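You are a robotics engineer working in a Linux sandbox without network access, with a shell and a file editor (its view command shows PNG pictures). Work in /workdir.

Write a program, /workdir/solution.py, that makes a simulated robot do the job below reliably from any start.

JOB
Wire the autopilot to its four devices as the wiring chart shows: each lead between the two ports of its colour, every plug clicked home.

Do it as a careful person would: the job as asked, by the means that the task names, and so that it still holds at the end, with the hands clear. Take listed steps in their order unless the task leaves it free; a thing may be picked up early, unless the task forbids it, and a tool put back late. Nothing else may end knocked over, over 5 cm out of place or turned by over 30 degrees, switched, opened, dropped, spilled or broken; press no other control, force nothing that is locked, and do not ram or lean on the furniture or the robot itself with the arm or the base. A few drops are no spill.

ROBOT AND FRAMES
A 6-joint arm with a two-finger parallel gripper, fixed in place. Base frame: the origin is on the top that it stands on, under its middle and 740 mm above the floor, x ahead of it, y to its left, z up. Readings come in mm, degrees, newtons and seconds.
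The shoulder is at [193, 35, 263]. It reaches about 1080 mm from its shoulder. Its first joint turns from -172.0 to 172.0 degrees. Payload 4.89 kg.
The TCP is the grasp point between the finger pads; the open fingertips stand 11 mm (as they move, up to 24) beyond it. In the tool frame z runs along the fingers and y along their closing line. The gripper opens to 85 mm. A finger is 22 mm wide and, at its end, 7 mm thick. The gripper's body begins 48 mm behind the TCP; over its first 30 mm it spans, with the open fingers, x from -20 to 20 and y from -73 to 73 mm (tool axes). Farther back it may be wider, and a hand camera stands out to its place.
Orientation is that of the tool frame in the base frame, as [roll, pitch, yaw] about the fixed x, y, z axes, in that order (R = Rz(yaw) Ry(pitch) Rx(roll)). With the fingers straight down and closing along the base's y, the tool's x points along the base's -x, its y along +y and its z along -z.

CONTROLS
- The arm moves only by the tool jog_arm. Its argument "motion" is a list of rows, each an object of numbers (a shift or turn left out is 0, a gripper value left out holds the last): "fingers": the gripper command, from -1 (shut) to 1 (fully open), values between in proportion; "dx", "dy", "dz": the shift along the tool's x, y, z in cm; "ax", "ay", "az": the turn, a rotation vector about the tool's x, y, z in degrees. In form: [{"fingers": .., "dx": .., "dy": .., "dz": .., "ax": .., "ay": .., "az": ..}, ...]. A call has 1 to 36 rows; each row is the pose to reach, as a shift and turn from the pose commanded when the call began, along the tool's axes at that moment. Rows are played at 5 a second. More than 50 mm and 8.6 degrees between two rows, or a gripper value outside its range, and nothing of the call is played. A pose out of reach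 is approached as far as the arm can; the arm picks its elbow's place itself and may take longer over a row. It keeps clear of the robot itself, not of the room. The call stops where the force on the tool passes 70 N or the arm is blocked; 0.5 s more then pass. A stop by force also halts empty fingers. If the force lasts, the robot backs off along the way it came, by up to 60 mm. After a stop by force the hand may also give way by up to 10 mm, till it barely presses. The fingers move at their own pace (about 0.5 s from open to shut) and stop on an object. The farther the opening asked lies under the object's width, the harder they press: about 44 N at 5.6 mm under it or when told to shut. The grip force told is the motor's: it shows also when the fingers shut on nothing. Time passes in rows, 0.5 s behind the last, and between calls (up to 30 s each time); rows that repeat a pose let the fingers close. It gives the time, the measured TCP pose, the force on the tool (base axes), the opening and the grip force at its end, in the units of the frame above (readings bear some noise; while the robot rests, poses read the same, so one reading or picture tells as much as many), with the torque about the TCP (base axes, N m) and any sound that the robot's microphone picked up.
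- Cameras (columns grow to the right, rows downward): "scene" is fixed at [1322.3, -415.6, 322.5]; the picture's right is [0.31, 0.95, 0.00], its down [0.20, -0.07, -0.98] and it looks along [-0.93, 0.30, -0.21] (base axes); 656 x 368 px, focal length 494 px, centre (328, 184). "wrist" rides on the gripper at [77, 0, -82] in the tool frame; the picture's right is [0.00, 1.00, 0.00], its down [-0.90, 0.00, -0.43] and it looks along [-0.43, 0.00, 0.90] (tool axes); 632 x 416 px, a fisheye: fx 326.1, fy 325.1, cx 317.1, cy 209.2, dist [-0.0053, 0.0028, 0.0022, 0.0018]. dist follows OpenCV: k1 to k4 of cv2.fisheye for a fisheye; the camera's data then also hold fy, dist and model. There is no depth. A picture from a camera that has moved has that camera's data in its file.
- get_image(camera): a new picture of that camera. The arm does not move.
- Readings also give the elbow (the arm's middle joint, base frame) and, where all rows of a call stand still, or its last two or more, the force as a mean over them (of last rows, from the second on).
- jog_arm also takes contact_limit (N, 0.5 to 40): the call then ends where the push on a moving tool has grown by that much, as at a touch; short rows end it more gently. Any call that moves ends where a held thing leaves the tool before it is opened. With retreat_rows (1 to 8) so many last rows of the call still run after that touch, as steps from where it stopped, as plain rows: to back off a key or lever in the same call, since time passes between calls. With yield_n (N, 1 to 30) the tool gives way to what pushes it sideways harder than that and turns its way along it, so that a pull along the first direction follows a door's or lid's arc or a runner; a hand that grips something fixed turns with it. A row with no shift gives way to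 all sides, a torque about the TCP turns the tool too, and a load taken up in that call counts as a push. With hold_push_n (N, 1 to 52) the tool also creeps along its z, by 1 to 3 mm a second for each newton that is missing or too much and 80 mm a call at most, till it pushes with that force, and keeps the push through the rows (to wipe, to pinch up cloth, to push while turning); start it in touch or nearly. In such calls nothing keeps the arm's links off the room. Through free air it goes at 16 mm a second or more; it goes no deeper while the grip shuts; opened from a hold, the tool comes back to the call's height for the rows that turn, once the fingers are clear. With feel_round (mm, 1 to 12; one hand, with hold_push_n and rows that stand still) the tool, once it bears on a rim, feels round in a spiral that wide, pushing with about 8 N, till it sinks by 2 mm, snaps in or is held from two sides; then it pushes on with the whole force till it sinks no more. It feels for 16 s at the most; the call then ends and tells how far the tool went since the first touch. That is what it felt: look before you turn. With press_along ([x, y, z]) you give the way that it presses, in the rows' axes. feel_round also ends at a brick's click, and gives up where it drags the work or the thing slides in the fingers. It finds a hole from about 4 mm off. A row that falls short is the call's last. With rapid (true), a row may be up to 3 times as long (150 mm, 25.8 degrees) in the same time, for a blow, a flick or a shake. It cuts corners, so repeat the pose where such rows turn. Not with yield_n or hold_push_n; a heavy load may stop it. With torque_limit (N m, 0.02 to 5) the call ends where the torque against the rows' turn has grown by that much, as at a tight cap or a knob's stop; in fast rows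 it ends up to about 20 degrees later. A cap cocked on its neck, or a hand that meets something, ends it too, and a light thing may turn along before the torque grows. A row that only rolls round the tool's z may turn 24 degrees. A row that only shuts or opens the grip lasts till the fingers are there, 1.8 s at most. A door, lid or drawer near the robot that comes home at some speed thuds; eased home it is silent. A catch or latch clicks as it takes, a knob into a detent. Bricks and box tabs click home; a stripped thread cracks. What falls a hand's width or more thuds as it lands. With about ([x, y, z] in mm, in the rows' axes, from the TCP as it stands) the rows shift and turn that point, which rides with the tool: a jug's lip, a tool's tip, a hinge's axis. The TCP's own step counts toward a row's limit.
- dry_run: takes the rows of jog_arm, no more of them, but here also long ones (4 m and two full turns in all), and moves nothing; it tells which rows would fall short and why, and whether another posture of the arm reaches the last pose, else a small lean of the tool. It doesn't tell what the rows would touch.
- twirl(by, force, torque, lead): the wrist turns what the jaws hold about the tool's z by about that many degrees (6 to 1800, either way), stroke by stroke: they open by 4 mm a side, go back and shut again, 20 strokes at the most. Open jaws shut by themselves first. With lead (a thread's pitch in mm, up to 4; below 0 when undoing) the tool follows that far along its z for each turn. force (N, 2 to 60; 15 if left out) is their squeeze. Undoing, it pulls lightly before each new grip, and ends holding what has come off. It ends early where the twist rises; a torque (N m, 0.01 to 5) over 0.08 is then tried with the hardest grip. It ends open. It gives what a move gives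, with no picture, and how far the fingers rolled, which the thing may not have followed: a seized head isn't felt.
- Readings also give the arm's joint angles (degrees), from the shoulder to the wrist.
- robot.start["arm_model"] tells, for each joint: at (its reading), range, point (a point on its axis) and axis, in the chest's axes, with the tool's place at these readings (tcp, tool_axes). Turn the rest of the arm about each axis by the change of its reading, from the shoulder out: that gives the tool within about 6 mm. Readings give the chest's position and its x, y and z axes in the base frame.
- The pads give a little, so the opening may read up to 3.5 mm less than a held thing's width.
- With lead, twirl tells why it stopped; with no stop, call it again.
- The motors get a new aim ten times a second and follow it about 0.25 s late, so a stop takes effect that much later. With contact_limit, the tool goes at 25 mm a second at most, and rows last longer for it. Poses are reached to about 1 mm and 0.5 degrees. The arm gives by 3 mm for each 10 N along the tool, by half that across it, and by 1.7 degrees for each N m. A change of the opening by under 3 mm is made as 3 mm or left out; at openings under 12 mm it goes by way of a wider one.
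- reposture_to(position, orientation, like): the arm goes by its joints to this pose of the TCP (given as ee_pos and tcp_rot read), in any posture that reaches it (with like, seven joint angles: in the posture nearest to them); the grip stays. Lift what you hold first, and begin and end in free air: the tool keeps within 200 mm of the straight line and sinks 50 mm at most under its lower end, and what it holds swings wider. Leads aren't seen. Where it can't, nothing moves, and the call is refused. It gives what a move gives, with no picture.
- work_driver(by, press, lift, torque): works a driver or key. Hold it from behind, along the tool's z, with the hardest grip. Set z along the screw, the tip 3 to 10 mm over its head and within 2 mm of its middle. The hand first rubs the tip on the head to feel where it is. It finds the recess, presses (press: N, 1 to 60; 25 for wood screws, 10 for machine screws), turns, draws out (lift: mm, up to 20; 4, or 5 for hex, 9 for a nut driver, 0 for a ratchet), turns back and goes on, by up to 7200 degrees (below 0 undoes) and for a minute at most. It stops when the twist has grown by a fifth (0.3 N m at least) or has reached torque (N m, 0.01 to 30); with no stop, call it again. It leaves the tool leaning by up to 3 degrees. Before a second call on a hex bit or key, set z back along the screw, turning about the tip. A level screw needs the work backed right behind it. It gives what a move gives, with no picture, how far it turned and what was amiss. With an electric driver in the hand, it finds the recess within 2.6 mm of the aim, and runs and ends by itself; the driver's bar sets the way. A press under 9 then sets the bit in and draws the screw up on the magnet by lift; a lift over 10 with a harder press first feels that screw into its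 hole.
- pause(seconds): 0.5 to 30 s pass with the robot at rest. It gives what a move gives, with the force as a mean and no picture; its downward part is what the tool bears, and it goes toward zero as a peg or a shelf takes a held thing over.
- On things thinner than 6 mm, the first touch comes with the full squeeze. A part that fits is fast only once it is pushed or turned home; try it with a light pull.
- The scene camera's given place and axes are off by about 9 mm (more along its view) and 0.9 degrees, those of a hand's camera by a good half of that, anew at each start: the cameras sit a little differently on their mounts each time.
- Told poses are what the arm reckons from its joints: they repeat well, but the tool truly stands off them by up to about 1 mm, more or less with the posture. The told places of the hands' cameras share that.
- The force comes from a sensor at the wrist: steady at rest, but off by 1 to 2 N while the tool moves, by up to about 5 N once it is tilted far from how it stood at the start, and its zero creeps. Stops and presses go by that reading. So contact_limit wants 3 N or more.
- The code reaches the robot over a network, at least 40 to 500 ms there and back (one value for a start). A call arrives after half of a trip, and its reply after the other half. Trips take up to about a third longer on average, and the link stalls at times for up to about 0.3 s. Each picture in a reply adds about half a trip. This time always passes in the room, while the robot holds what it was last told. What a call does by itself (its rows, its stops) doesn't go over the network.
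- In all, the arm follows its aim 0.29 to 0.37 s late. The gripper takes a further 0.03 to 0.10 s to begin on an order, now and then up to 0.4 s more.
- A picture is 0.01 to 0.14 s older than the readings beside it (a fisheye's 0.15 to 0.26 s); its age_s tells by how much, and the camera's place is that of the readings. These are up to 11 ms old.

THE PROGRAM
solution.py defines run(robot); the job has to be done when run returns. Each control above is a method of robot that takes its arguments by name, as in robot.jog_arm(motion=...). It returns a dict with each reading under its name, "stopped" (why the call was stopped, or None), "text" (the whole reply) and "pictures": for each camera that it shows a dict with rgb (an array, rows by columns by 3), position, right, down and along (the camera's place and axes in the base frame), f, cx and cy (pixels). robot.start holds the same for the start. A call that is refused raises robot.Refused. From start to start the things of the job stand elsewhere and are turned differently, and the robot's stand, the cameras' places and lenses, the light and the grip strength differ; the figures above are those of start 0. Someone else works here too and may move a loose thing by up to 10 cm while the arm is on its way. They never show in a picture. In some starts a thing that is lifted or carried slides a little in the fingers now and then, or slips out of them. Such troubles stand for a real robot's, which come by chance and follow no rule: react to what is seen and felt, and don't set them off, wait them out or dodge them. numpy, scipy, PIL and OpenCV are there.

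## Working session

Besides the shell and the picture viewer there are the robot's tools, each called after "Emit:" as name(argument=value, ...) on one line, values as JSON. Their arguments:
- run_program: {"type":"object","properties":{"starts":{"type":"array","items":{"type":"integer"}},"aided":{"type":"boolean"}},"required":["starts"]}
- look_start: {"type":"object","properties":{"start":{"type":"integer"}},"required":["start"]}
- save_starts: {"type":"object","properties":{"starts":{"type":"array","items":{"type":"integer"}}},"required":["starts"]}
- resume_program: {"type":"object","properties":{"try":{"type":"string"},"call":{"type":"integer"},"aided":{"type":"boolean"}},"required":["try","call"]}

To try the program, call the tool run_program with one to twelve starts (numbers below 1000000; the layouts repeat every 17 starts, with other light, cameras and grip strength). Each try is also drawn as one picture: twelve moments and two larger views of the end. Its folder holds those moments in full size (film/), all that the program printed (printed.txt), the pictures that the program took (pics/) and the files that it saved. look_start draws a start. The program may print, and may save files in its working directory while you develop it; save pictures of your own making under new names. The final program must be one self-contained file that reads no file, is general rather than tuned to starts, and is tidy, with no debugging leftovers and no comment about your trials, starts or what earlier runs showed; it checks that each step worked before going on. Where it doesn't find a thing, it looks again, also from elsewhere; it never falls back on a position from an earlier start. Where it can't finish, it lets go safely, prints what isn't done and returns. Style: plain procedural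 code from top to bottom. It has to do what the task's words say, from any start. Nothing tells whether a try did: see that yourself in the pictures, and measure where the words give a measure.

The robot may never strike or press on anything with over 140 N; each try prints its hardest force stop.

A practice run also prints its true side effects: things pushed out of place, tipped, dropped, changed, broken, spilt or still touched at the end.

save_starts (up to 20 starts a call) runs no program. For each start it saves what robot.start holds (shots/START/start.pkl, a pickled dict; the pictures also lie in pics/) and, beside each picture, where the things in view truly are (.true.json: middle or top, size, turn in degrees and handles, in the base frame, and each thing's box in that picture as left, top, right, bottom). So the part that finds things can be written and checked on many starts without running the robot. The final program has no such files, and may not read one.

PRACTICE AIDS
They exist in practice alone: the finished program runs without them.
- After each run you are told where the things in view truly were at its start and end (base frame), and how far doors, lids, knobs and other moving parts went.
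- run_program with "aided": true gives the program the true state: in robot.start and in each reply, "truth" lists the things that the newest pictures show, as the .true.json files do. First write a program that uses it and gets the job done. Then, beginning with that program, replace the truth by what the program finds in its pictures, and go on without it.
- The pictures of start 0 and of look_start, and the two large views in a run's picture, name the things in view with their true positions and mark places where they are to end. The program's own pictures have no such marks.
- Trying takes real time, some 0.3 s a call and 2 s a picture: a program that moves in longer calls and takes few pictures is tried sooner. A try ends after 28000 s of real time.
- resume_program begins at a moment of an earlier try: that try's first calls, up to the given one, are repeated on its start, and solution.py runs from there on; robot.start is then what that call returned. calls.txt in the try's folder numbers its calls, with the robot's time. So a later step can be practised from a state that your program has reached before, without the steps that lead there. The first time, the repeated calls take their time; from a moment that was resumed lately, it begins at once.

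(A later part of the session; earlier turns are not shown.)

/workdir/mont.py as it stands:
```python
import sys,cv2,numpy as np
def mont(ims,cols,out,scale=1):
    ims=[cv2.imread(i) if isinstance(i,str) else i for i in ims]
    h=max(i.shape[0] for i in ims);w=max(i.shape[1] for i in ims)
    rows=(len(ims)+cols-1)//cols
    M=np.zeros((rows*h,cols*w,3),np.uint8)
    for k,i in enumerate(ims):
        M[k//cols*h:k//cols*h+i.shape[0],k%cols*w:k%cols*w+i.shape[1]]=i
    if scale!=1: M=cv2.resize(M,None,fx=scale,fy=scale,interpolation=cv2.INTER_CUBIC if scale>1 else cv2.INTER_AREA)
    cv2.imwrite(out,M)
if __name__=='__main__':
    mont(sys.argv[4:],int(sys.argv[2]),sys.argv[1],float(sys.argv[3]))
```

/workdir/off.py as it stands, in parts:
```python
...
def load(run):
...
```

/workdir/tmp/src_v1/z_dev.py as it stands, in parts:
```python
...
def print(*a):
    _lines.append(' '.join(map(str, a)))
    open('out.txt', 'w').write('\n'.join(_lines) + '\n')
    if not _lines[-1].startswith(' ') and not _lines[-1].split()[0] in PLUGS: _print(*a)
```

```bash
cd /workdir; cat src/d_work.py; cat src/z_dev.py; cat sh.sh
```

```text
# ---------------------------------------------------------------- looking about

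def travel(pose, height=130, **options):
    """Go to a pose over everything that lies before the rig."""
    way = [at_height(end, max(end[2], height)) for end in (aimed(), pose)]
    return move(*way, pose, **options)


def turn_wrist(port):
    """Flip the wrist at a safe place before this port; tells whether that worked."""
    for share, y, z in ((0.77, -200, 200), (0.65, -180, 180), (0.55, -170, 160), (0.85, -220, 190)):
        pose = np.array([share * port['x'], y, z, INTO_RIG, 10, 0])
        if reachable(pose) and travel(pose, height=0 if aimed()[2] > 90 else 95) and flip_wrist(pose):
            print('   flip', S.reply['joint angles'])
            return True
    return False


def look_from(poses, height=130):
    """A view from the first of these poses that the hand can take, or None."""
    for pose in poses:
        if hand_clear(pose, 85) and reachable(pose) and travel(pose, height, rest=3, opening=85):
            return look()
    return None


def overview(x, y):
    """Look at the table before the rig from above; gives the table map and the loose plugs in it."""
    view = look_from(pose_with(CAMERA, [x * share, y, 320], INTO_RIG, 30) for share in (1, 0.5, 0)) or look()
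    table = table_map(view, (-560, 560), (-420, 30))
    taken = on_level(view, project(view, np.array([seated_plug(port)['middle'] for port in PORTS])), 7)
    plugs = []
    for colour in PLUGS:
        if open_ports(colour):
            plugs += [plug for plug in spot_plugs(table, colour) if plug['middle'][1] < -5
                      and np.linalg.norm(taken - plug['middle'], axis=1).min() > 15][:len(open_ports(colour))]
    return table, plugs


def examine(plug):
    """Look at a plug from close by and from two sides; gives its pose and the table map round it, or None."""
    views = []
    for aside in (60, -60, 0, 100, -100):
        place = (plug['middle'] + aside * unit(plug['heading'] + 90) - 10 * unit(plug['heading']))[:2]
        leans = (np.clip(plug['heading'], 60, 120), 22), (INTO_RIG, 35), (120, 40)
        view = look_from((pose_with(CAMERA, [*place, 195], *lean) for lean in leans), height=80)
        views += [view] if view else []
        if len(views) == 2:
            break
    if not views:
        return None
    x, y = plug['middle'][:2].astype(int)
    maps = [table_map(view, (x - 190, x + 190), (y - 190, y + 190), z=5) for view in views]
    near = [other for table in maps for other in spot_plugs(table, plug['colour'])
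            if np.linalg.norm(other['middle'] - plug['middle']) < 20]
    if not near:
        return None
    flat = max(near, key=lambda other: other['score'])
    plug = fit_plug(flat, views, [6, 6, 6, 15, 10])
    print('   seen', plug['middle'].round(1), np.round([plug['heading'], plug['pitch'], plug['misfit']], 2).tolist(), len(views))
    if abs(plug['pitch']) < 3 and plug['middle'][2] < flat['middle'][2] + 2.5:
        plug = fit_plug(flat, views, [6, 6, 1e-3, 15, 1e-3])
    masks = {colour: np.max([table['masks'][colour] for table in maps], axis=0) for colour in PLUGS}
    return plug, dict(maps[0], masks=masks)


def inspect_ports(ports):
    """Look at neighbouring ports from close by; gives the plug in each, home or not, by the port's place."""
    x, found = np.mean([port['x'] for port in ports]), {}
    for shift, y, tilt in ((0, -55, 35), (30, -70, 42), (-25, -45, 35), (50, -90, 45)):
        view = look_from([pose_with(CAMERA, [x + shift, y, 200], INTO_RIG, tilt)])
        for port in ports if view else []:
            label = project(view, label_middle(port) + [[-30, 0, -8], [30, 0, -8], [30, 0, 30], [-30, 0, 30]])
            for tint in view['tints'].values():
                cv2.fillConvexPoly(tint, label.astype(np.int32), 1)
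            plug = fit_plug(seated_plug(port), [view], [8, 1, 0.3, 3, 1])
            print('   port', port['x'], (plug['middle'] - seated_plug(port)['middle']).round(1), round(plug['misfit'], 2))
            if plug['misfit'] < 0.15 and plug['middle'][1] < -BODY / 2 + 4:
                found.setdefault(port['x'], plug)
        if view and all(port['x'] in found for port in ports if port in S.seated):
            break
    return found


# ---------------------------------------------------------------- handling one plug

def check_held(held, view):
    """The held plug with its place in the fingers as the view shows it, or None if it is not there."""
    expected = held_plug(held)
    seen = fit_plug(expected, [view], [8, 1, 1e-3, 2, 1e-3])
    slide = (seen['middle'] - expected['middle']) @ plug_axes(expected)
    print('   held', slide[:2].round(2), np.round([seen['heading'] - expected['heading'], seen['misfit'], seen['swell']], 2))
    if seen['misfit'] > 0.12:
        return None
    place, axes = measured()
    return dict(held, middle=axes.T @ (seen['middle'] - place))


def come_down(plug, pose, opening):
    """Bring the open fingers down to this pose, unless the plug has been moved meanwhile."""
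    travel(shifted(pose, 55 * UP), height=80, opening=opening, rest=3)
    again = fit_plug(plug, [look()], [4, 4, 1e-3, 6, 1e-3])
    print('   again', (again['middle'] - plug['middle']).round(1), round(again['misfit'], 2), pose.round(), opening)
    if again['misfit'] > 0.3 or np.linalg.norm(again['middle'] - plug['middle']) > 4.5:
        return False
    if move(shifted(pose, 16 * UP), step=8, contact_limit=6):
        move(pose, step=2.5, contact_limit=6)
    print('   down', (aimed() - pose).round(1), force().round(1))
    return aimed()[2] < pose[2] + 3


def let_go(opening):
    set_fingers(opening)
    move(shifted(aimed(), 60 * UP - 12 * unit(aimed()[3])), step=15)


def pick_up(plug, pose, opening):
    """Grip the plug; gives how it is held, or None."""
    if not come_down(plug, pose, opening):
        return None
    width = set_fingers(0)
    print('   width', width, S.reply['gripper_force'])
    if abs(width - PLUGS[plug['colour']]['width']) > 1.5:
        return None
    return check_held(in_hand(plug, pose_of(*measured())), look())


def draw_out(plug):
    """Raise what is gripped a little and, if the plug lies close to the rig, draw it out from under things."""
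    tip = plug['middle'] + (BODY / 2 + PLUGS[plug['colour']]['tip']) * unit(plug['heading'])
    overhang = 60 if any(abs(port['x'] - tip[0]) < 30 for port in S.seated) else 12
    back = max(0, tip[1] + overhang, plug['middle'][1] + 30)
    start = aimed()
    return move(shifted(start, [0, 0, 2]), shifted(start, [0, -back, 6]), step=6, rest=0, contact_limit=7)


def lay_down(spots, behind, tilt):
    """Lay the plug that hangs or is held this far before the fingers on the first reachable spot."""
    drop = 0 if behind < 20 else behind + 25
    top = max(aimed()[2], drop + 70)
    for spot in spots[:25]:
        for lean in (tilt,) if behind < 20 else (20, 35):
            end = pose_with(CORNER, spot * [1, 1, 0] + [0, -behind, 3 + 0.05 * drop], INTO_RIG, lean)
            touch = shifted(end, [0, 0.8 * drop, drop + 5])
            way = [at_height(pose, top) for pose in (aimed(), touch)] + [touch, end]
            if way_clear(end, 30) and hand_clear(touch, 30) and reachable(*way):
                print('   lay', spot, behind)
                return move(*way, step=6, contact_limit=7)
    return False


def shift_plug(plug, near, spots, tolerance):
    """Take a plug by its body or its cord to a free spot. tolerance: how much other cord may be in the way."""
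    hold = choose_hold(plug, near, tolerance)
    if hold is None:
        print('   no hold')
        return
    pose, opening, behind = hold
    if come_down(plug, pose, opening):
        width = set_fingers(0)
        print('   cord', behind, width)
        if width > 1 and not (draw_out(plug) and lay_down(spots, behind, pose[4])):
            print('   tow stopped', S.reply['stopped'], force().round(1))
            lower()
    let_go(opening)


def lower():
    """Bring what is held down to the table, clear of the rig."""
    here = aimed()
    here[1] = min(here[1], -100)
    move(here, at_height(here, 32), step=5, contact_limit=7)


def tip_over(plug, spots):
    """Set a flat plug that was gripped on its side down rolled, to the left and right by turns, to fall flat."""
    place, axes = measured()
    middle = axes.T @ (plug['middle'] - place) * [1, 0, 1]
    tilt, S.roll = aimed()[4], -S.roll
    draw_out(plug)
    for spot in spots[:120:3]:
        upright, rolled = (pose_with(middle, [*spot[:2], 14 + tilt / 2], INTO_RIG, tilt, roll) for roll in (0, S.roll))
        away = shifted(rolled, -35 * hand_axes(*rolled[3:])[:, 2] + 10 * UP)
        way = [at_height(aimed(), 90), at_height(upright, 90), shifted(rolled, 30 * UP), rolled]
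        if hand_clear(rolled, 26) and hand_clear(away, 26) and reachable(*way, away):
            print('   tip', spot, S.roll)
            move(*way, step=6, contact_limit=7)
            set_fingers(PLUGS[plug['colour']]['height'] + 7)
            move(away, at_height(upright, 90), step=8)
            return
    lower()


def short_of_home(held):
    return -BODY / 2 - held_plug(held)['middle'][1]


def push_home(held):
    """Push the plug straight ahead, harder only while its tip is in the port; tells whether it clicked."""
    idle = force()
    for limit in (20, 26, 30):
        binding = (force() - idle) * [1, 0, 1]
        start = shifted(aimed(), 0.18 * binding * (np.linalg.norm(binding) > 1.5))
        move(shifted(start, [0, 1, 0]), shifted(start, [0, short_of_home(held) + 12, 0]),
             step=1.2, rest=0, contact_limit=limit)
        print('   push', limit, 'snap' in S.reply['text'], round(short_of_home(held), 1), (force() - idle).round(1))
        if 'snap' in S.reply['text']:
            return True
        if not 1 < short_of_home(held) < 7.2:
            break
    return False


def gate(port):
    """Where the middle of a plug is when its tip is just before this port."""
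    return seated_plug(port)['middle'] - [0, PLUGS[port['colour']]['tip'] + 4, 0]


def carry(held, port):
    """Bring the gripped plug before the port; tells whether it got there."""
    before = hand_for(held, gate(port))
    over = shifted(before, [0, -14, 24])
    return (draw_out(held_plug(held))
            and move(at_height(aimed(), over[2]), over, step=8, rest=0, contact_limit=9)
            and move(before, step=5, rest=2, contact_limit=9))


def back_off(held, port):
    move(shifted(aimed(), [0, gate(port)[1] - 2 - held_plug(held)['middle'][1], 0]), step=3, rest=2)


def insert(held, port):
    """Push the plug that is held before the port home, aiming round about if it misses; tells whether it clicked."""
    gripped = held['middle']
    for aside, rise in ((0, 0), (0, -1.2), (0, 1.1), (0.9, 0), (-0.9, 0), (0, -2.4)):
        held = check_held(held, look()) if S.reply['grip_width'] > 8 else None
        if held is None or np.linalg.norm(held['middle'] - gripped) > 3:
            break
        move(hand_for(held, gate(port) + [aside, 0, rise]), step=3)
        if push_home(held):
            return True
        back_off(held, port)
    move(shifted(aimed(), [0, -20, 0]), step=5, contact_limit=9)
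    return False


def plug_in(plug, port, grip, spots):
    """Take the plug with this grip and put it into the port; tells whether it clicked."""
    kind = PLUGS[plug['colour']]
    held = pick_up(plug, *grip)
    if held is None:
        if not kind['round'] and abs(S.reply['grip_width'] - kind['height']) < 1:
            tip_over(plug, spots)
        let_go(grip[1])
        return False
    carried = carry(held, port)
    if not carried:
        print('   carry stopped', S.reply['stopped'], force().round(1))
    clicked = carried and insert(held, port)
    if not clicked and S.reply['grip_width'] > 8 and not lay_down(spots, 7, held['tilt']):
        lower()
    let_go(kind['width'] + 9)
    return clicked


def wire(plug, port, spots, tolerance):
    """One try at putting this loose plug into this port, or else at getting it free; tells whether it clicked."""
    seen = examine(plug)
    if seen is None:
        print('   not seen')
        return False
    plug, near = seen
    flipped = port in S.cramped and free_grips(plug, port, near) and turn_wrist(port)
    grip = choose_grip(plug, port, near)
    clicked = grip is not None and plug_in(plug, port, grip, spots)
    if flipped:
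        turn_wrist(port)
    if grip is None:
        print('   no grip')
        shift_plug(plug, near, spots, tolerance)
    return clicked


def press_in(plug, port):
    """Grip a plug that sits loosely in its port and push it on; tells whether it is home then."""
    opening = PLUGS[plug['colour']]['width'] + 9
    flipped = port in S.cramped and turn_wrist(port)
    held = pick_up(plug, grip_on(plug, 14 if flipped else 35), opening)
    home = held is not None and (push_home(held) or short_of_home(held) < HOME_WITHIN)
    if held is not None and not home:
        back_off(held, port)
        home = insert(held, port)
        if not home:
            lower()
    let_go(opening)
    if flipped:
        turn_wrist(port)
    return home


# ---------------------------------------------------------------- the job

def survey():
    """The table map and the loose plugs; looks from further places while no plug is seen."""
    for x, y in ((0, -200), (-140, -150), (150, -150), (0, -100), (0, -300)):
        table, plugs = overview(x, y)
        if plugs:
            break
    return table, plugs


def do_next(tries, parked):
    """Wire one more plug, or first park one that its cord would cover; tells whether there was anything to do."""
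    table, plugs = survey()
    if not plugs:
        return False
    plug, port = next_job(table, plugs, tries)
    course = cord_course(plug, port, plugs)
    for other in plugs:
        if other['colour'] != plug['colour'] and burial(other['middle'], course) > 0.4 and parked[other['colour']] < 3:
            print(other['colour'], 'parked for', port['x'])
            parked[other['colour']] += 1
            seen = examine(other)
            if seen:
                shift_plug(*seen, free_spots(other, plugs, table, course), 40)
            return True
    print(port['colour'], port['device'])
    if wire(plug, port, free_spots(plug, plugs, table), 60 * (1 + tries[port['x']])):
        S.seated.append(port)
    else:
        tries[port['x']] += 1
    return True


def review_ports():
    """Bring the list of seated plugs up to date by sight, and push home what is only half in."""
    for ports in (PORTS[:2], PORTS[2:6], PORTS[6:]):
        found = inspect_ports(ports)
        for port in ports:
            plug = found.get(port['x'])
            if port in S.seated and plug and plug['middle'][1] > -BODY / 2 - HOME_WITHIN:
                continue
            print('review', port['x'], port in S.seated, plug and plug['middle'].round(1))
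            S.seated = [other for other in S.seated if other is not port]
            if plug and press_in(plug, port):
                S.seated.append(port)


def wire_all():
    move(at_height(aimed(), 130))
    S.cramped = [port for port in PORTS if cramped(port)]
    tries, parked = {port['x']: 0 for port in PORTS}, dict.fromkeys(PLUGS, 0)
    for _ in range(3):
        for _ in range(16):
            if len(S.seated) == len(PORTS) or not do_next(tries, parked):
                break
        review_ports()
        if len(S.seated) == len(PORTS):
            break
    print('DONE', len(S.seated), S.reply['clock'], list(tries.values()), list(parked.values()), len(S.cramped))


def run(robot):
    S.robot, S.reply, S.seated, S.roll = robot, robot.start, [], -60
    S.origin, S.axes, S.mount = np.zeros(3), np.eye(3), np.zeros(6)
    S.aim, S.readings = measured(), 1
    try:
        if find_rig() or find_rig():
            wire_all()
        else:
            print('The rig was not found.')
    except robot.Refused as refusal:
        print('The robot refused a move:', refusal)
        S.aim = measured()
        set_fingers(max(25, S.reply['grip_width']))
    move(at_height(aimed(), max(aimed()[2], 200)))
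    for port in PORTS:
        if port not in S.seated:
            print(f"Not done: the {port['colour']} lead is not clicked into the {port['device']}.")


# ---- development wrapper
import pickle as _pk
class _Proxy:
    def __init__(s, robot):
        s._r = robot; s.start = robot.start; s.Refused = robot.Refused; s.log = [('start', {}, robot.start, None)]
    def __getattr__(s, name):
        f = getattr(s._r, name)
        def g(**k):
            r = f(**k)
            q = dict(r)
            if q.get('pictures'):
                q['pictures'] = {n: {a: b for a, b in c.items() if a != 'rgb'} | {'png': cv2.imencode('.png', c['rgb'])[1]} for n, c in q['pictures'].items()}
            import sys
            st = []; fr = sys._getframe(1)
            while fr and fr.f_code.co_name != 'run': st.append(fr.f_code.co_name); fr = fr.f_back
            s.log.append((name, k, q, dict(origin=getattr(S, 'origin', None), axes=getattr(S, 'axes', None), mount=getattr(S, 'mount', None), stack=st[::-1])))
            return r
        return g
_run = run
def run(robot):
    p = _Proxy(robot)
    try:
        _run(p)
    finally:
        _pk.dump(p.log[1:], open('log.pkl', 'wb'))
_print = print
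_lines = []
def print(*a):
    _lines.append(' '.join(map(str, a)))
    open('out.txt', 'w').write('\n'.join(_lines) + '\n')
    if not _lines[-1].startswith(' ') and not _lines[-1].split()[0] in PLUGS: _print(*a)
# compact log: run [first last]
cut -c1-100 runs/$1/out.txt | grep -v '^   rig\|^   again\|^   down\|^   port\|^   held' | sed 's/  */ /g; s/stopped in row \([0-9]*\).*/row \1/' | awk '/^[^ ]/{printf "\n%d %s:", n++, $0; next}{printf "%s;", $0}' | sed -n "$((${2:-0}+2)),$((${3:-99}+2))p"; echo
```

```bash
cd /workdir; ls runs | tail -15; sh sh.sh 024_start37; cat v3.py; cat off.py; cat tmp/d5.py
```

```text
021_start2
022_start2
023_start2
024_start34
024_start35
024_start36
024_start37
024_start38
024_start39
024_start42
024_start43
024_start44
024_start47
024_start49
024_start50
0 yellow autopilot: seen [ -47.9 -116.4 7.4] [101.74, 1.38, 0.0] 2; width 16.0 30.2; push 20 True 0.2 [-0. -2.7 -1.2];
1 red parked for -20: seen [ 6.6 -124.6 7.2] [85.64, 0.29, 0.0] 2; cord 133 2.7; lay [ 20. -70. 6.5] 133;
2 red autopilot: seen [ 26.1 -71.7 6.9] [81.94, 1.08, 0.0] 2; width 12.8 29.3; push 20 True -1.1 [ 2.8 0.6 -1.8];
3 blue autopilot: seen [-209. -127.1 6.7] [89.01, -0.11, 0.01] 2; width 16.0 29.8; push 20 True 0.4 [ 0.4 -1.5 -0.6];
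4 green autopilot: seen [ 214.9 -117.3 7.4] [95.37, 1.34, 0.0] 2; width 13.3 29.6; push 20 True -1.4 [ 1.1 2.3 -0.3];
5 green parked for 260: seen [ 258.2 -107. 7.4] [26.41, 1.33, 0.0] 2; cord 13 13.3; lay [210. -70. 6.5] 13;
6 red power: seen [ 117.9 -167. 7.2] [-54.62, 1.07, 0.0] 2; no grip; no hold;
7 red power: seen [ 118.2 -166.9 7.9] [-54.67, 1.36, 0.0] 2; no grip; no hold;
8 red parked for 155: seen [ 118. -167. 7.3] [-54.69, 1.58, 0.0] 2; no hold;
9 red parked for 155: seen [ 118.3 -167. 7.2] [-54.64, 1.31, 0.0] 2; no hold;
10 green radio: seen [210.8 -70.7 7.2] [52.5, 1.51, 0.0] 2; width 12.8 29.7; push 20 True -4.1 [ 0.4 -1.8 -1. ];
11 yellow parked for -155: seen [-133.8 -106.4 7.2] [124.78, 1.33, 0.0] 2; cord 13 16.0; lay [-110. -85. 6.5] 13;
12 blue camera: seen [-250.1 -117.5 6.8] [163.82, 1.88, 0.01] 2; width 16.0 29.7; push 20 True 0.3 [ 0.3 -2.3 -1.7];
13 yellow lidar: seen [-110.2 -81.2 7.4] [98.75, 1.19, 0.0] 2; width 16.0 29.7; push 20 True 0.1 [-0.5 -1.1 -1.8];
14 red power: seen [ 121. -143.6 8.2] [-42.9, 4.36, 0.0] 2; no grip; no hold;
15 red power: seen [ 120.9 -143.6 8.6] [-42.86, 4.28, 0.0] 2; no grip; no hold;
16 review 260 False None:
17 red power: seen [ 121.1 -143.5 8.2] [-42.92, 4.37, 0.0] 2; no grip; no hold;
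18 red power: seen [ 121. -143.7 8.3] [-42.92, 4.41, 0.0] 2; no grip; no hold;
19 red power: seen [ 121.2 -143.5 8.5] [-42.83, 4.01, 0.0] 2; no grip; no hold;
20 red power: seen [ 121.1 -143.5 8.1] [-42.85, 4.46, 0.0] 2; no grip; no hold;
21 red power: seen [ 121. -143.7 8.3] [-42.83, 4.06, 0.0] 2; no grip; no hold;
22 red power: seen [ 121. -143.6 8.5] [-42.86, 4.24, 0.0] 2; no grip; no hold;
23 red power: seen [ 121.1 -143.5 8.1] [-42.97, 4.28, 0.0] 2; no grip; no hold;
24 red power: seen [ 120.9 -143.5 8.6] [-42.85, 4.21, 0.0] 2; no grip; no hold;
25 red power: seen [ 121. -143.5 8.7] [-42.86, 4.45, 0.0] 2; no grip; no hold;
26 red power: seen [ 120.9 -143.7 8.5] [-42.94, 4.32, 0.0] 2; no grip; no hold;
27 red power: seen [ 120.9 -143.5 8.3] [-42.9, 4.37, 0.0] 2; no grip; no hold;
28 red power: seen [ 121. -143.6 8.3] [-42.97, 4.43, 0.0] 2; no grip; no hold;
29 red power: seen [ 120.9 -143.6 8.5] [-42.93, 4.6, 0.0] 2; no grip; no hold;
30 red power: seen [ 121.2 -143.6 8.6] [-42.91, 4.39, 0.0] 2; no grip; no hold;
31 red power: seen [ 121. -143.8 9.1] [-42.9, 4.28, 0.0] 2; no grip; no hold;
32 red power: seen [ 121.2 -143.6 8.1] [-42.87, 4.21, 0.0] 2; no grip; no hold;
33 review 260 False None:
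34 red power: seen [ 121.1 -143.5 7.9] [-42.87, 4.21, 0.0] 2; no grip; no hold;
35 red power: seen [ 120.9 -143.6 8.2] [-42.91, 4.28, 0.0] 2; no grip; no hold;
36 red power: seen [ 121. -143.4 8.3] [-42.88, 4.22, 0.0] 2; no grip; no hold;
37 red power: seen [ 121. -143.5 7.9] [-42.89, 4.09, 0.0] 2; no grip; no hold;
38 red power: seen [ 121.1 -143.5 8.5] [-42.85, 4.12, 0.0] 2; no grip; no hold;
39 red power: seen [ 120.9 -143.5 8.8] [-42.89, 4.36, 0.0] 2; no grip; no hold;
40 red power: seen [ 120.9 -143.6 8.2] [-42.81, 4.22, 0.0] 2; no grip; no hold;
41 red power: seen [ 120.9 -143.5 8.3] [-42.95, 4.42, 0.0] 2; no grip; no hold;
42 red power: seen [ 121. -143.5 8.4] [-42.9, 4.49, 0.0] 2; no grip; no hold;
43 red power: seen [ 121. -143.4 8.2] [-42.84, 4.17, 0.0] 2; no grip; no hold;
44 red power: seen [ 121. -143.6 8.5] [-42.86, 4.17, 0.0] 2; no grip; no hold;
45 red power: seen [ 120.9 -143.6 8.6] [-42.91, 4.53, 0.0] 2; no grip; no hold;
46 red power: seen [ 120.9 -143.6 8.4] [-42.95, 4.33, 0.0] 2; no grip; no hold;
47 red power: seen [ 120.9 -143.6 8.5] [-42.87, 4.2, 0.0] 2; no grip; no hold;
48 red power: seen [ 121.2 -143.7 8.2] [-42.89, 4.16, 0.0] 2; no grip; no hold;
49 red power: seen [ 121. -143.7 8.7] [-42.93, 4.25, 0.0] 2; no grip; no hold;
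50 review 260 False None:
51 DONE 7 1117.4 [0, 0, 0, 0, 0, 0, 0, 36] [1, 0, 1, 3] 0:
52 Not done: the red lead is not clicked into the power.:
from off import *
# overviews of a run: run first last
L,V=load(sys.argv[1]); ov=[v for v in V if 'overview' in v['meta']['stack']]
names=[l for l in open(f'runs/{sys.argv[1]}/out.txt').read().split('\n') if l.split(' ')[0] in PLUGS]+['end']*9
ims=[]
for k,v in list(enumerate(ov))[int(sys.argv[2]):int(sys.argv[3])]:
    im=cv2.resize(bgr(v)[20:290,50:580],None,fx=1.15,fy=1.15); cv2.putText(im,f"{k} call{v['i']} {names[k]}",(5,300),0,.6,(255,0,255),2); ims.append(im)
mont(ims,3,'tmp/a.png')
import pickle, glob, numpy as np, cv2, os, sys
from mont import mont
np.set_printoptions(precision=2,suppress=True,linewidth=200)
for f in ('a_core','b_rig','c_plan','d_work'):
    if os.path.exists(f'/workdir/src/{f}.py'): exec(open(f'/workdir/src/{f}.py').read())
def load(run):
    L=pickle.load(open(f'/workdir/runs/{run}/log.pkl','rb')); V=[]; last=None
    for i,(name,k,r,m) in enumerate(L):
        if name=='get_image':
            c=r['pictures'][k['camera']]; c['rgb']=cv2.imdecode(c['png'],1)
            if k['camera']=='wrist':
                v=placed(dict(told=c),m['mount'],m['origin'],m['axes']); v.update(truth=r.get('truth'),meta=m,i=i,reply=last); V.append(v)
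        elif 'ee_pos' in r: last=r
    return L,V
def tinted(v):
    if 'tints' not in v: v['tints']=tints(v['told']['rgb'])
    return v
def bgr(v): return v['told']['rgb'][...,::-1].copy()
def true_plugs(v):
    m=v['meta']; out=[]
    for t in v['truth'] or []:
        if 'plug' in t['name']:
            c=t['name'].split()[0]; yaw=np.degrees(np.arctan2(m['axes'][1,0],m['axes'][0,0])); h=t['yaw']+90-yaw
            out.append(dict(colour=c,heading=h,middle=m['axes'].T@(np.array(t['centre'])-m['origin'])+unit(h)*(10-PLUGS[c]['tip'])/2,tilt=t.get('tilt')))
    return out
import sys; sys.path.insert(0,'/workdir')
from off import *
import time
ims=[]
for run in sorted(glob.glob('runs/016*')+glob.glob('runs/019*'),key=lambda r:int(r.split('start')[1])%17):
    L,V=load(run[5:]); v=tinted([v for v in V if 'overview' in v['meta']['stack']][0])
    S.seated=[]
    table=table_map(v,(-560,560),(-420,30))
    plugs=[p for c in PLUGS for p in [q for q in spot_plugs(table,c) if q['middle'][1]<0][:2]]
    t=time.time(); plug,port=next_job(table,plugs,{p['x']:0 for p in PORTS})
    u=[f"{p['colour'][0]}{int(p['middle'][0])}<{b[0]}" for p in plugs for b in PLUGS if p['colour']!=b and hooked(p,b,table)]
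    print(run,len(plugs),u,plug['colour'],plug['middle'][:2],port['x'],round(time.time()-t,1))
    im=cv2.resize(bgr(v)[20:330,40:590],None,fx=.82,fy=.82); cv2.putText(im,f"{run[9:]} {' '.join(u)}",(5,245),0,.6,(255,0,255),2); ims.append(im)
mont(ims,4,'tmp/a.png')
```

```bash
cd /workdir; python v3.py 024_start37 0 9
```

```text
(no output)
```

View /workdir/tmp/a.png

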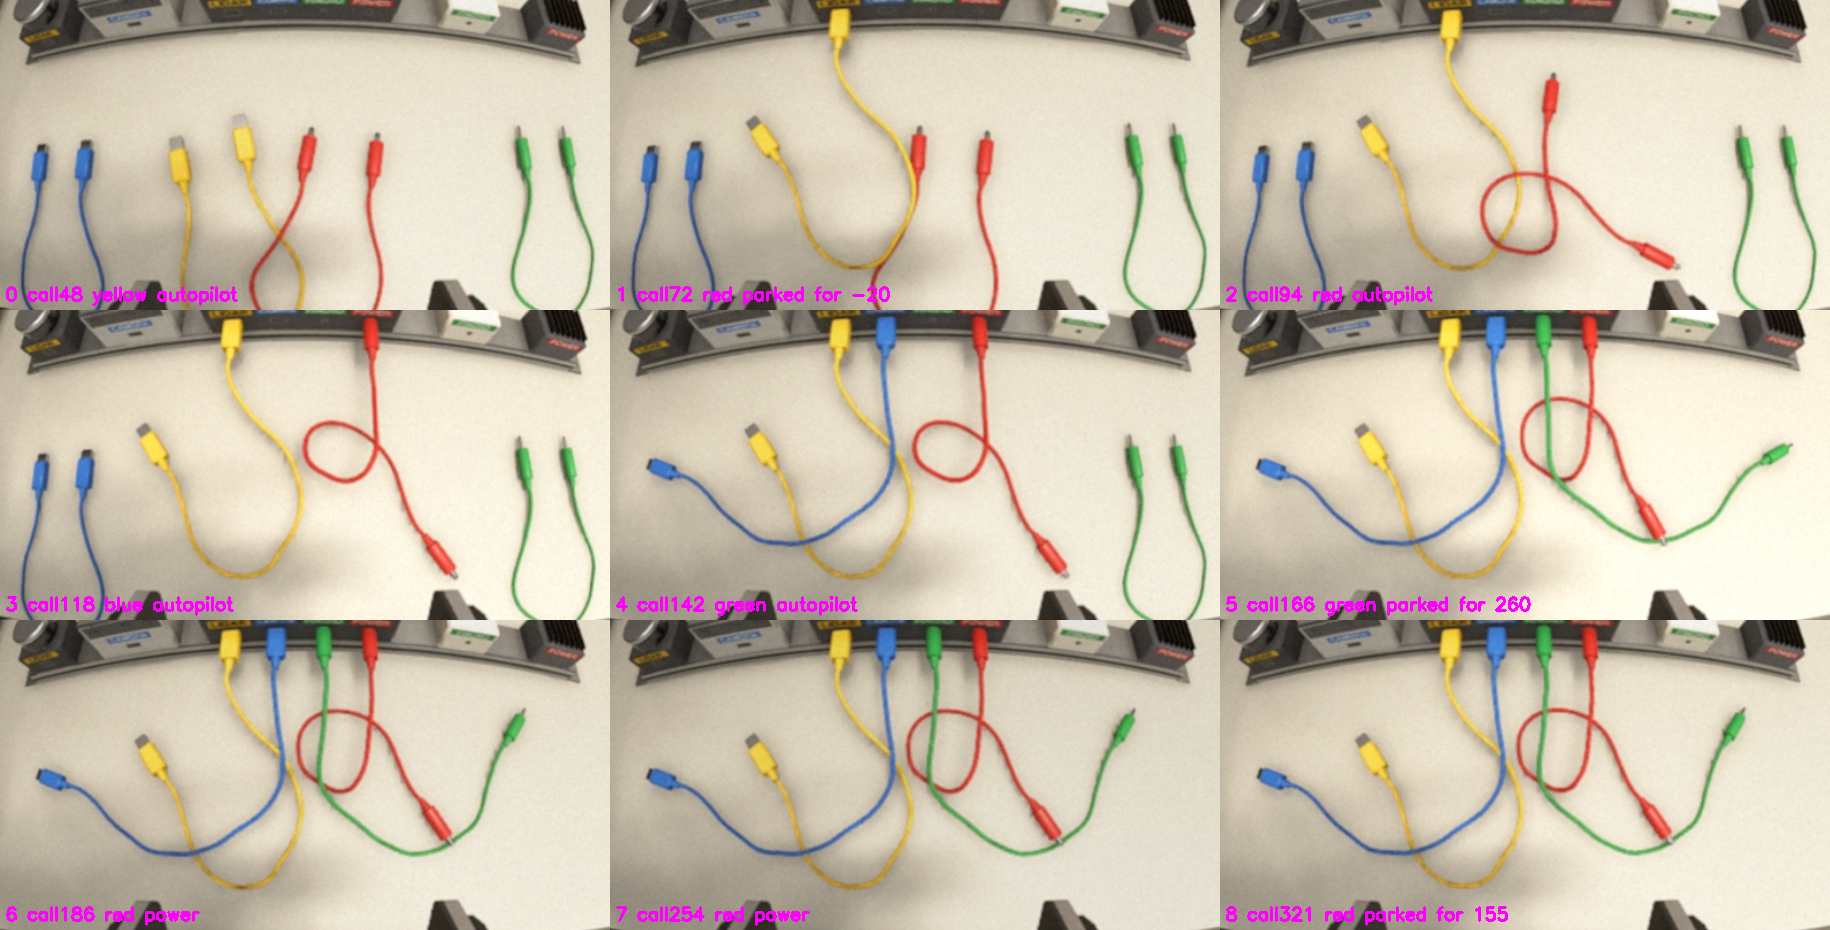

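```bash
cd /workdir; sh sh.sh 024_start49 | cut -c1-190; sh sh.sh 024_start44 | cut -c1-190; python - <<'E'
import pickle,glob
s=pickle.load(open(glob.glob('shots/*/start.pkl')[0],'rb'))
for j in s['arm_model']['joints'] if 'joints' in s['arm_model'] else [s['arm_model']]: print(j)
E
python v3.py 024_start44 0 12
```

```text
0 red autopilot: seen [ 86.7 -37.1 7. ] [56.8, 0.06, 0.0] 2; width 12.7 36.2; push 20 True -0.1 [ 0.4 -1.5 -0.8];
1 yellow parked for 20: seen [ -3.7 -65.4 8.1] [89.95, 1.28, 0.0] 2; cord 13 16.0; lay [-30. -70. 6.5] 13;
2 green autopilot: seen [210.7 -63. 7.5] [91.96, 1.23, 0.0] 2; width 12.7 35.7; push 20 True -0.2 [-0.9 -1.5 -1.8];
3 yellow parked for -20: seen [-28. -69.4 7.7] [98.82, -0.02, 0.0] 2; cord 13 16.0; lay [ -30. -190. 6.5] 13;
4 blue autopilot: seen [-198.1 -171.5 5.5] [64.13, -1.26, 0.0] 2; width 16.0 35.8; push 20 True -0.2 [-0.1 -2. -0.6];
5 yellow parked for -155: seen [ -20.9 -174.6 7.2] [54.63, -0.56, 0.01] 2; cord 55 3.2; lay [ -60. -100. 6.5] 55;
6 blue camera: seen [-232.2 -130.3 6.8] [164.67, 1.27, 0.0] 2; width 16.0 35.7; push 20 True 0.2 [-0.2 -2.2 -0.7];
7 red parked for 155: seen [137.7 -70. 7.3] [58.62, -1.07, 0.0] 2; cord 13 12.7; lay [110. -70. 6.5] 13;
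8 green radio: seen [248.6 -62.4 6.8] [30.6, 1.61, 0.0] 2; width 12.7 36.0; push 20 True -0.2 [ 0.7 -2.2 -0.9];
9 red power: seen [110.9 -68.4 6.6] [84.58, 1.0, 0.0] 2; width 12.7 36.4; push 20 True -0.5 [ 1.2 -1.5 -0.2];
10 yellow lidar: seen [-77.1 -79.6 7.4] [65.02, 2.16, 0.0] 2; no grip; cord 43 3.2; lay [-100. -70. 6.5] 43;
11 yellow lidar: seen [-96.8 -67.6 7.3] [82.92, 1.64, 0.0] 2; width 16.0 35.8; push 20 True 0.3 [-0.4 -1.9 -2.2];
12 yellow autopilot: seen [-48.8 -61.2 9.6] [60.33, -10.99, 0.0] 2; no grip; cord 103 2.5; lay [-110. -70. 6.5] 103;
13 yellow autopilot: seen [-83.3 -67. 8.4] [61.86, 0.4, 0.0] 2; width 16.0 34.9; push 20 False 4.2 [ 0.2 -1.4 -0.4]; push 26 True 0.2 [-0.2 -1.3 -0.1];
14 DONE 8 668.5 [1, 0, 1, 0, 0, 0, 0, 0] [3, 0, 0, 1] 0:
0 red parked for -60: seen [-28.2 -51.2 7.1] [95.64, 0.63, 0.0] 2; cord 13 12.9; lay [ -10. -160. 6.5] 13;
1 yellow autopilot: seen [-116.9 -57.9 7.2] [69.11, 1.02, 0.0] 2; width 15.8 42.9; push 20 True 0.2 [-0. -2.4 2.3];
2 red parked for -20: seen [ -17.4 -152.3 7.4] [109.38, 1.06, 0.0] 2; cord 13 12.9; lay [ -10. -190. 6.5] 13;
3 blue autopilot: seen [-225.2 -63.2 6.7] [92.77, 1.25, 0.0] 2; width 15.8 42.6; push 20 True 0.3 [ 0.7 -2.5 -0.4];
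4 red parked for 20: seen [ 31.8 -80.1 7. ] [105.99, 0.77, 0.0] 2; cord 13 12.9; lay [100. -70. 6.5] 13;
5 green autopilot: seen [ 180. -151.4 7.1] [75.38, 0.87, 0.0] 2; width 12.9 42.7; push 20 True 0.0 [-0.9 -1.5 -1.2];
6 green radio: seen [ 231.8 -155.4 7.2] [18.57, 1.04, 0.0] 2; width 12.9 42.7; push 20 True 0.1 [-0.3 -1.9 0.9];
7 red power: seen [ 68.7 -64.5 7.3] [69.72, 0.66, 0.0] 2; width 12.9 42.9; push 20 True 0.2 [ 0.1 -1.4 -0.8];
8 red autopilot: seen [ -31.5 -179.8 7.5] [150.29, 1.46, 0.0] 2; width 12.9 42.6; push 20 True -0.3 [ 0.9 -1.5 -0.9];
9 yellow parked for -155: seen [-165.6 -33.9 7.5] [105.41, 0.92, 0.0] 2; cord 13 15.8; lay [-110. -70. 6.5] 13;
10 blue camera: seen [-214.1 -89.3 7.3] [143.52, 2.07, 0.01] 2; width 15.8 42.8; push 20 True 0.1 [ 0.8 -1.7 -1.2];
11 yellow lidar: seen [-110. -67.3 7.8] [89.38, 1.17, 0.0] 2; width 15.8 42.5; push 20 True 0.0 [-0.4 -2.2 -2. ];
12 DONE 8 615.7 [0, 0, 0, 0, 0, 0, 0, 0] [1, 0, 0, 3] 0:
{'at': [-81.36, -3.52, 0.0, 111.39, 107.82, 89.99, -81.34], 'range': [[-170.0, 170.0], [-95.0, 112.0], [0.0, 0.0], [2.0, 164.0], [-66.0, 273.0], [-170.0, 170.0], [-175.0, 175.0]], 'point': [[60.0, 0.0, 0.0], [196.4, 20.7, 0.0], [196.4, 20.7, 0.0], [63.0, 26.8, 424.2], [119.0, -342.0, 303.9], [244.6, -323.0, 303.9], [259.6, -421.7, 203.9]], 'axis': [[0.0, 0.0, 1.0], [0.9887, 0.1502, 0.0], [0.0, 0.0, 0.0], [0.9887, 0.1502, 0.0], [-0.9887, -0.1502, 0.0], [-0.1502, 0.9887, 0.0009], [0.0001, 0.0009, -1.0]], 'slides': [False, False, False, False, False, False, False], 'tcp': [259.6, -421.6, 61.8], 'tool_axes': [[-1.0, 0.0005, -0.0001], [0.0005, 1.0, 0.0009], [0.0001, 0.0009, -1.0]]}
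```

View /workdir/tmp/a.png

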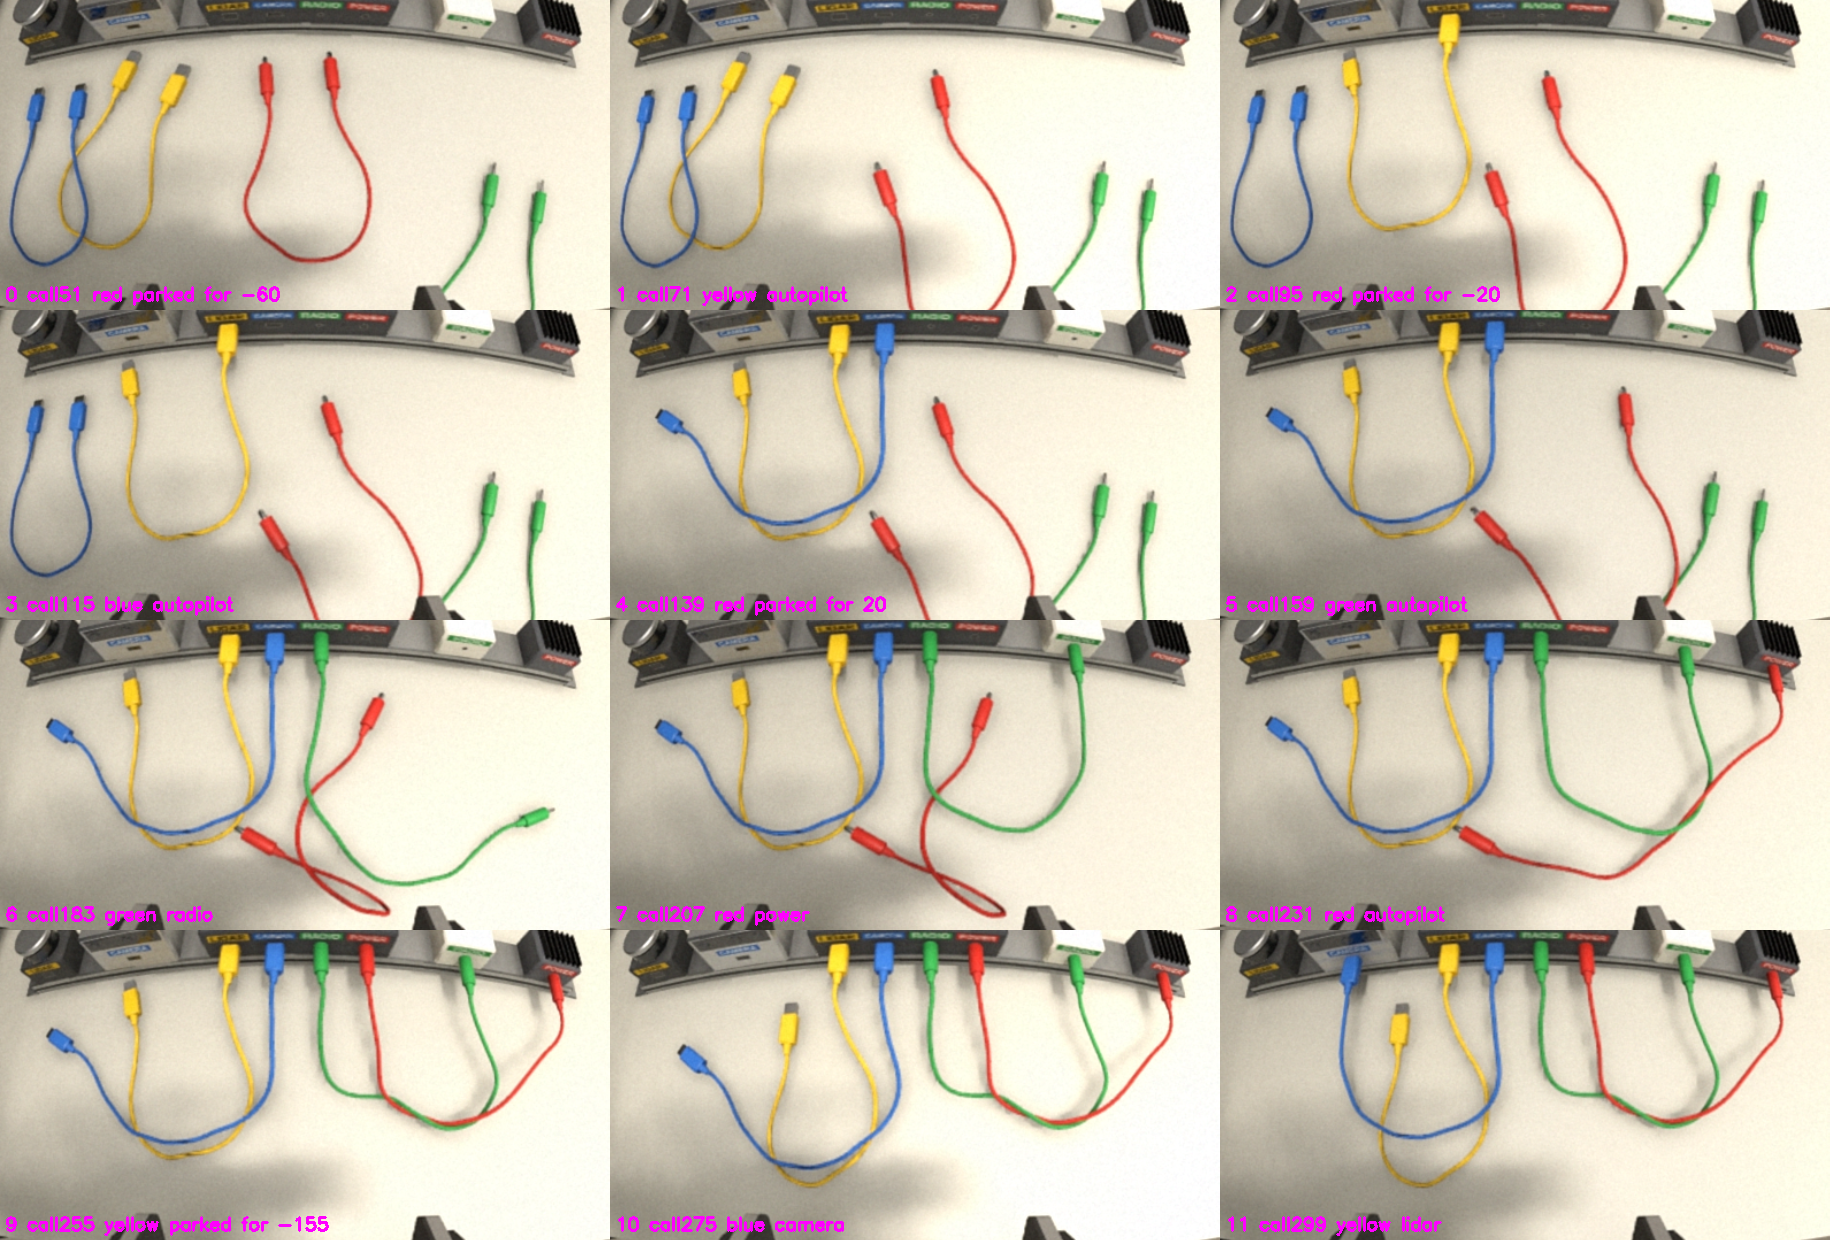

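```bash
cd /workdir; cat runs/024_*/out.txt runs/019_*/out.txt | grep '^   port' | sed 's/\[/ /; s/\]/ /' | awk '$6<0.15{print $2, $4}' | python -c "
import sys,numpy as np
a=np.loadtxt(sys.stdin)
for x in sorted(set(a[:,0])): print(x, np.sort(a[a[:,0]==x,1]))
"; ls runs/024_start44; tail -30 runs/024_start44/printed.txt | cut -c1-250
```

```text
-260.0 [0.1 0.1 0.4 0.5 0.5 0.7 0.7 0.7 0.7 0.7 0.8 0.8 0.8 1.  3.2 3.2 3.4 3.4
 3.5 3.6 3.8 3.8 3.8 3.9 4.  4.  4.  4.2 4.2 4.5 4.5 4.5 4.5 4.5 4.7 4.9
 5.  5.1 5.1 5.3 5.6 5.6 5.7 5.7 5.7 5.9]
-155.0 [0.1 0.2 0.3 0.3 0.3 0.3 0.3 0.3 0.4 0.4 0.4 0.4 0.4 0.4 0.4 0.5 0.5 0.5
 0.5 0.6 0.6 0.6 0.6 0.6 0.6 0.6 0.6 0.7 0.7 0.7 0.7 0.7 0.7 0.7 0.7 0.7
 0.7 0.7 0.7 0.7 0.8 0.8 0.8 0.8 0.8 0.8 0.8 0.8 0.9 0.9 0.9 1.1 1.2 1.2]
-60.0 [-2.5 -0.9 -0.9  0.2  0.2  0.3  0.3  0.3  0.4  0.4  0.4  0.4  0.4  0.5
  0.5  0.5  0.6  0.6  0.6  0.6  0.6  0.7  0.7  0.8  0.8  0.8  0.8  0.9
  0.9  0.9  1.   1.6  1.9  3.9  4.1  4.3  4.4  4.5  4.7  4.9  5.   5.
  5.   5.   5.1  5.5  6.7]
-20.0 [0.3 0.4 0.5 0.5 0.6 0.6 0.6 0.6 0.6 0.6 0.6 0.7 0.7 0.7 0.7 0.7 0.7 0.8
 0.8 0.8 0.8 0.8 0.8 0.8 0.9 0.9 0.9 0.9 0.9 0.9 0.9 0.9 1.  1.  1.  1.
 1.  1.  1.  1.  1.1 1.1 1.2 1.3 2.3 2.5 2.5]
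20.0 [-0.1 -0.   0.1  0.2  0.2  0.2  0.2  0.4  0.4  0.4  0.4  0.4  0.4  0.5
  0.5  0.5  0.5  0.5  0.5  0.6  0.6  0.6  0.6  0.6  0.6  0.6  0.6  0.6
  0.6  0.6  0.6  0.7  0.7  0.7  0.7  0.7  0.7  0.7  0.8  0.8  0.8  0.8
  0.8  0.8  0.8  0.8  0.9]
60.0 [-1.2 -1.1 -1.  -0.9 -0.9 -0.9 -0.8 -0.8 -0.6 -0.3 -0.1 -0.1  0.2  0.3
  0.3  0.4  0.4  0.4  0.5  0.5  0.5  0.5  0.5  0.5  0.6  0.6  0.6  0.6
  0.6  0.7  0.7  0.7  0.7  0.8  0.8  0.8  0.8  0.8  0.8  0.8  0.9  0.9
  1.   1.   1.   1.   1.3]
155.0 [-1.5 -1.5 -1.3 -1.2 -0.1 -0.1 -0.1 -0.  -0.  -0.  -0.  -0.   0.1  0.1
  0.1  0.1  0.1  0.1  0.1  0.1  0.1  0.2  0.2  0.2  0.2  0.2  0.2  0.2
  0.2  0.3  0.4  0.4  0.5  0.7]
260.0 [-1.3 -1.1 -0.3 -0.1  0.   0.2  0.2  0.3  0.5  0.5  0.5  0.6  0.6  0.6
  0.6  0.6  0.8  0.8  0.8  0.8  0.8  0.9  0.9  1.   1.   1.   1.   1.1
  1.6  8.2]
calls.txt
film
film.png
log.pkl
out.txt
pics
printed.txt
solution.py
DONE 8 615.7 [0, 0, 0, 0, 0, 0, 0, 0] [1, 0, 0, 3] 0
```

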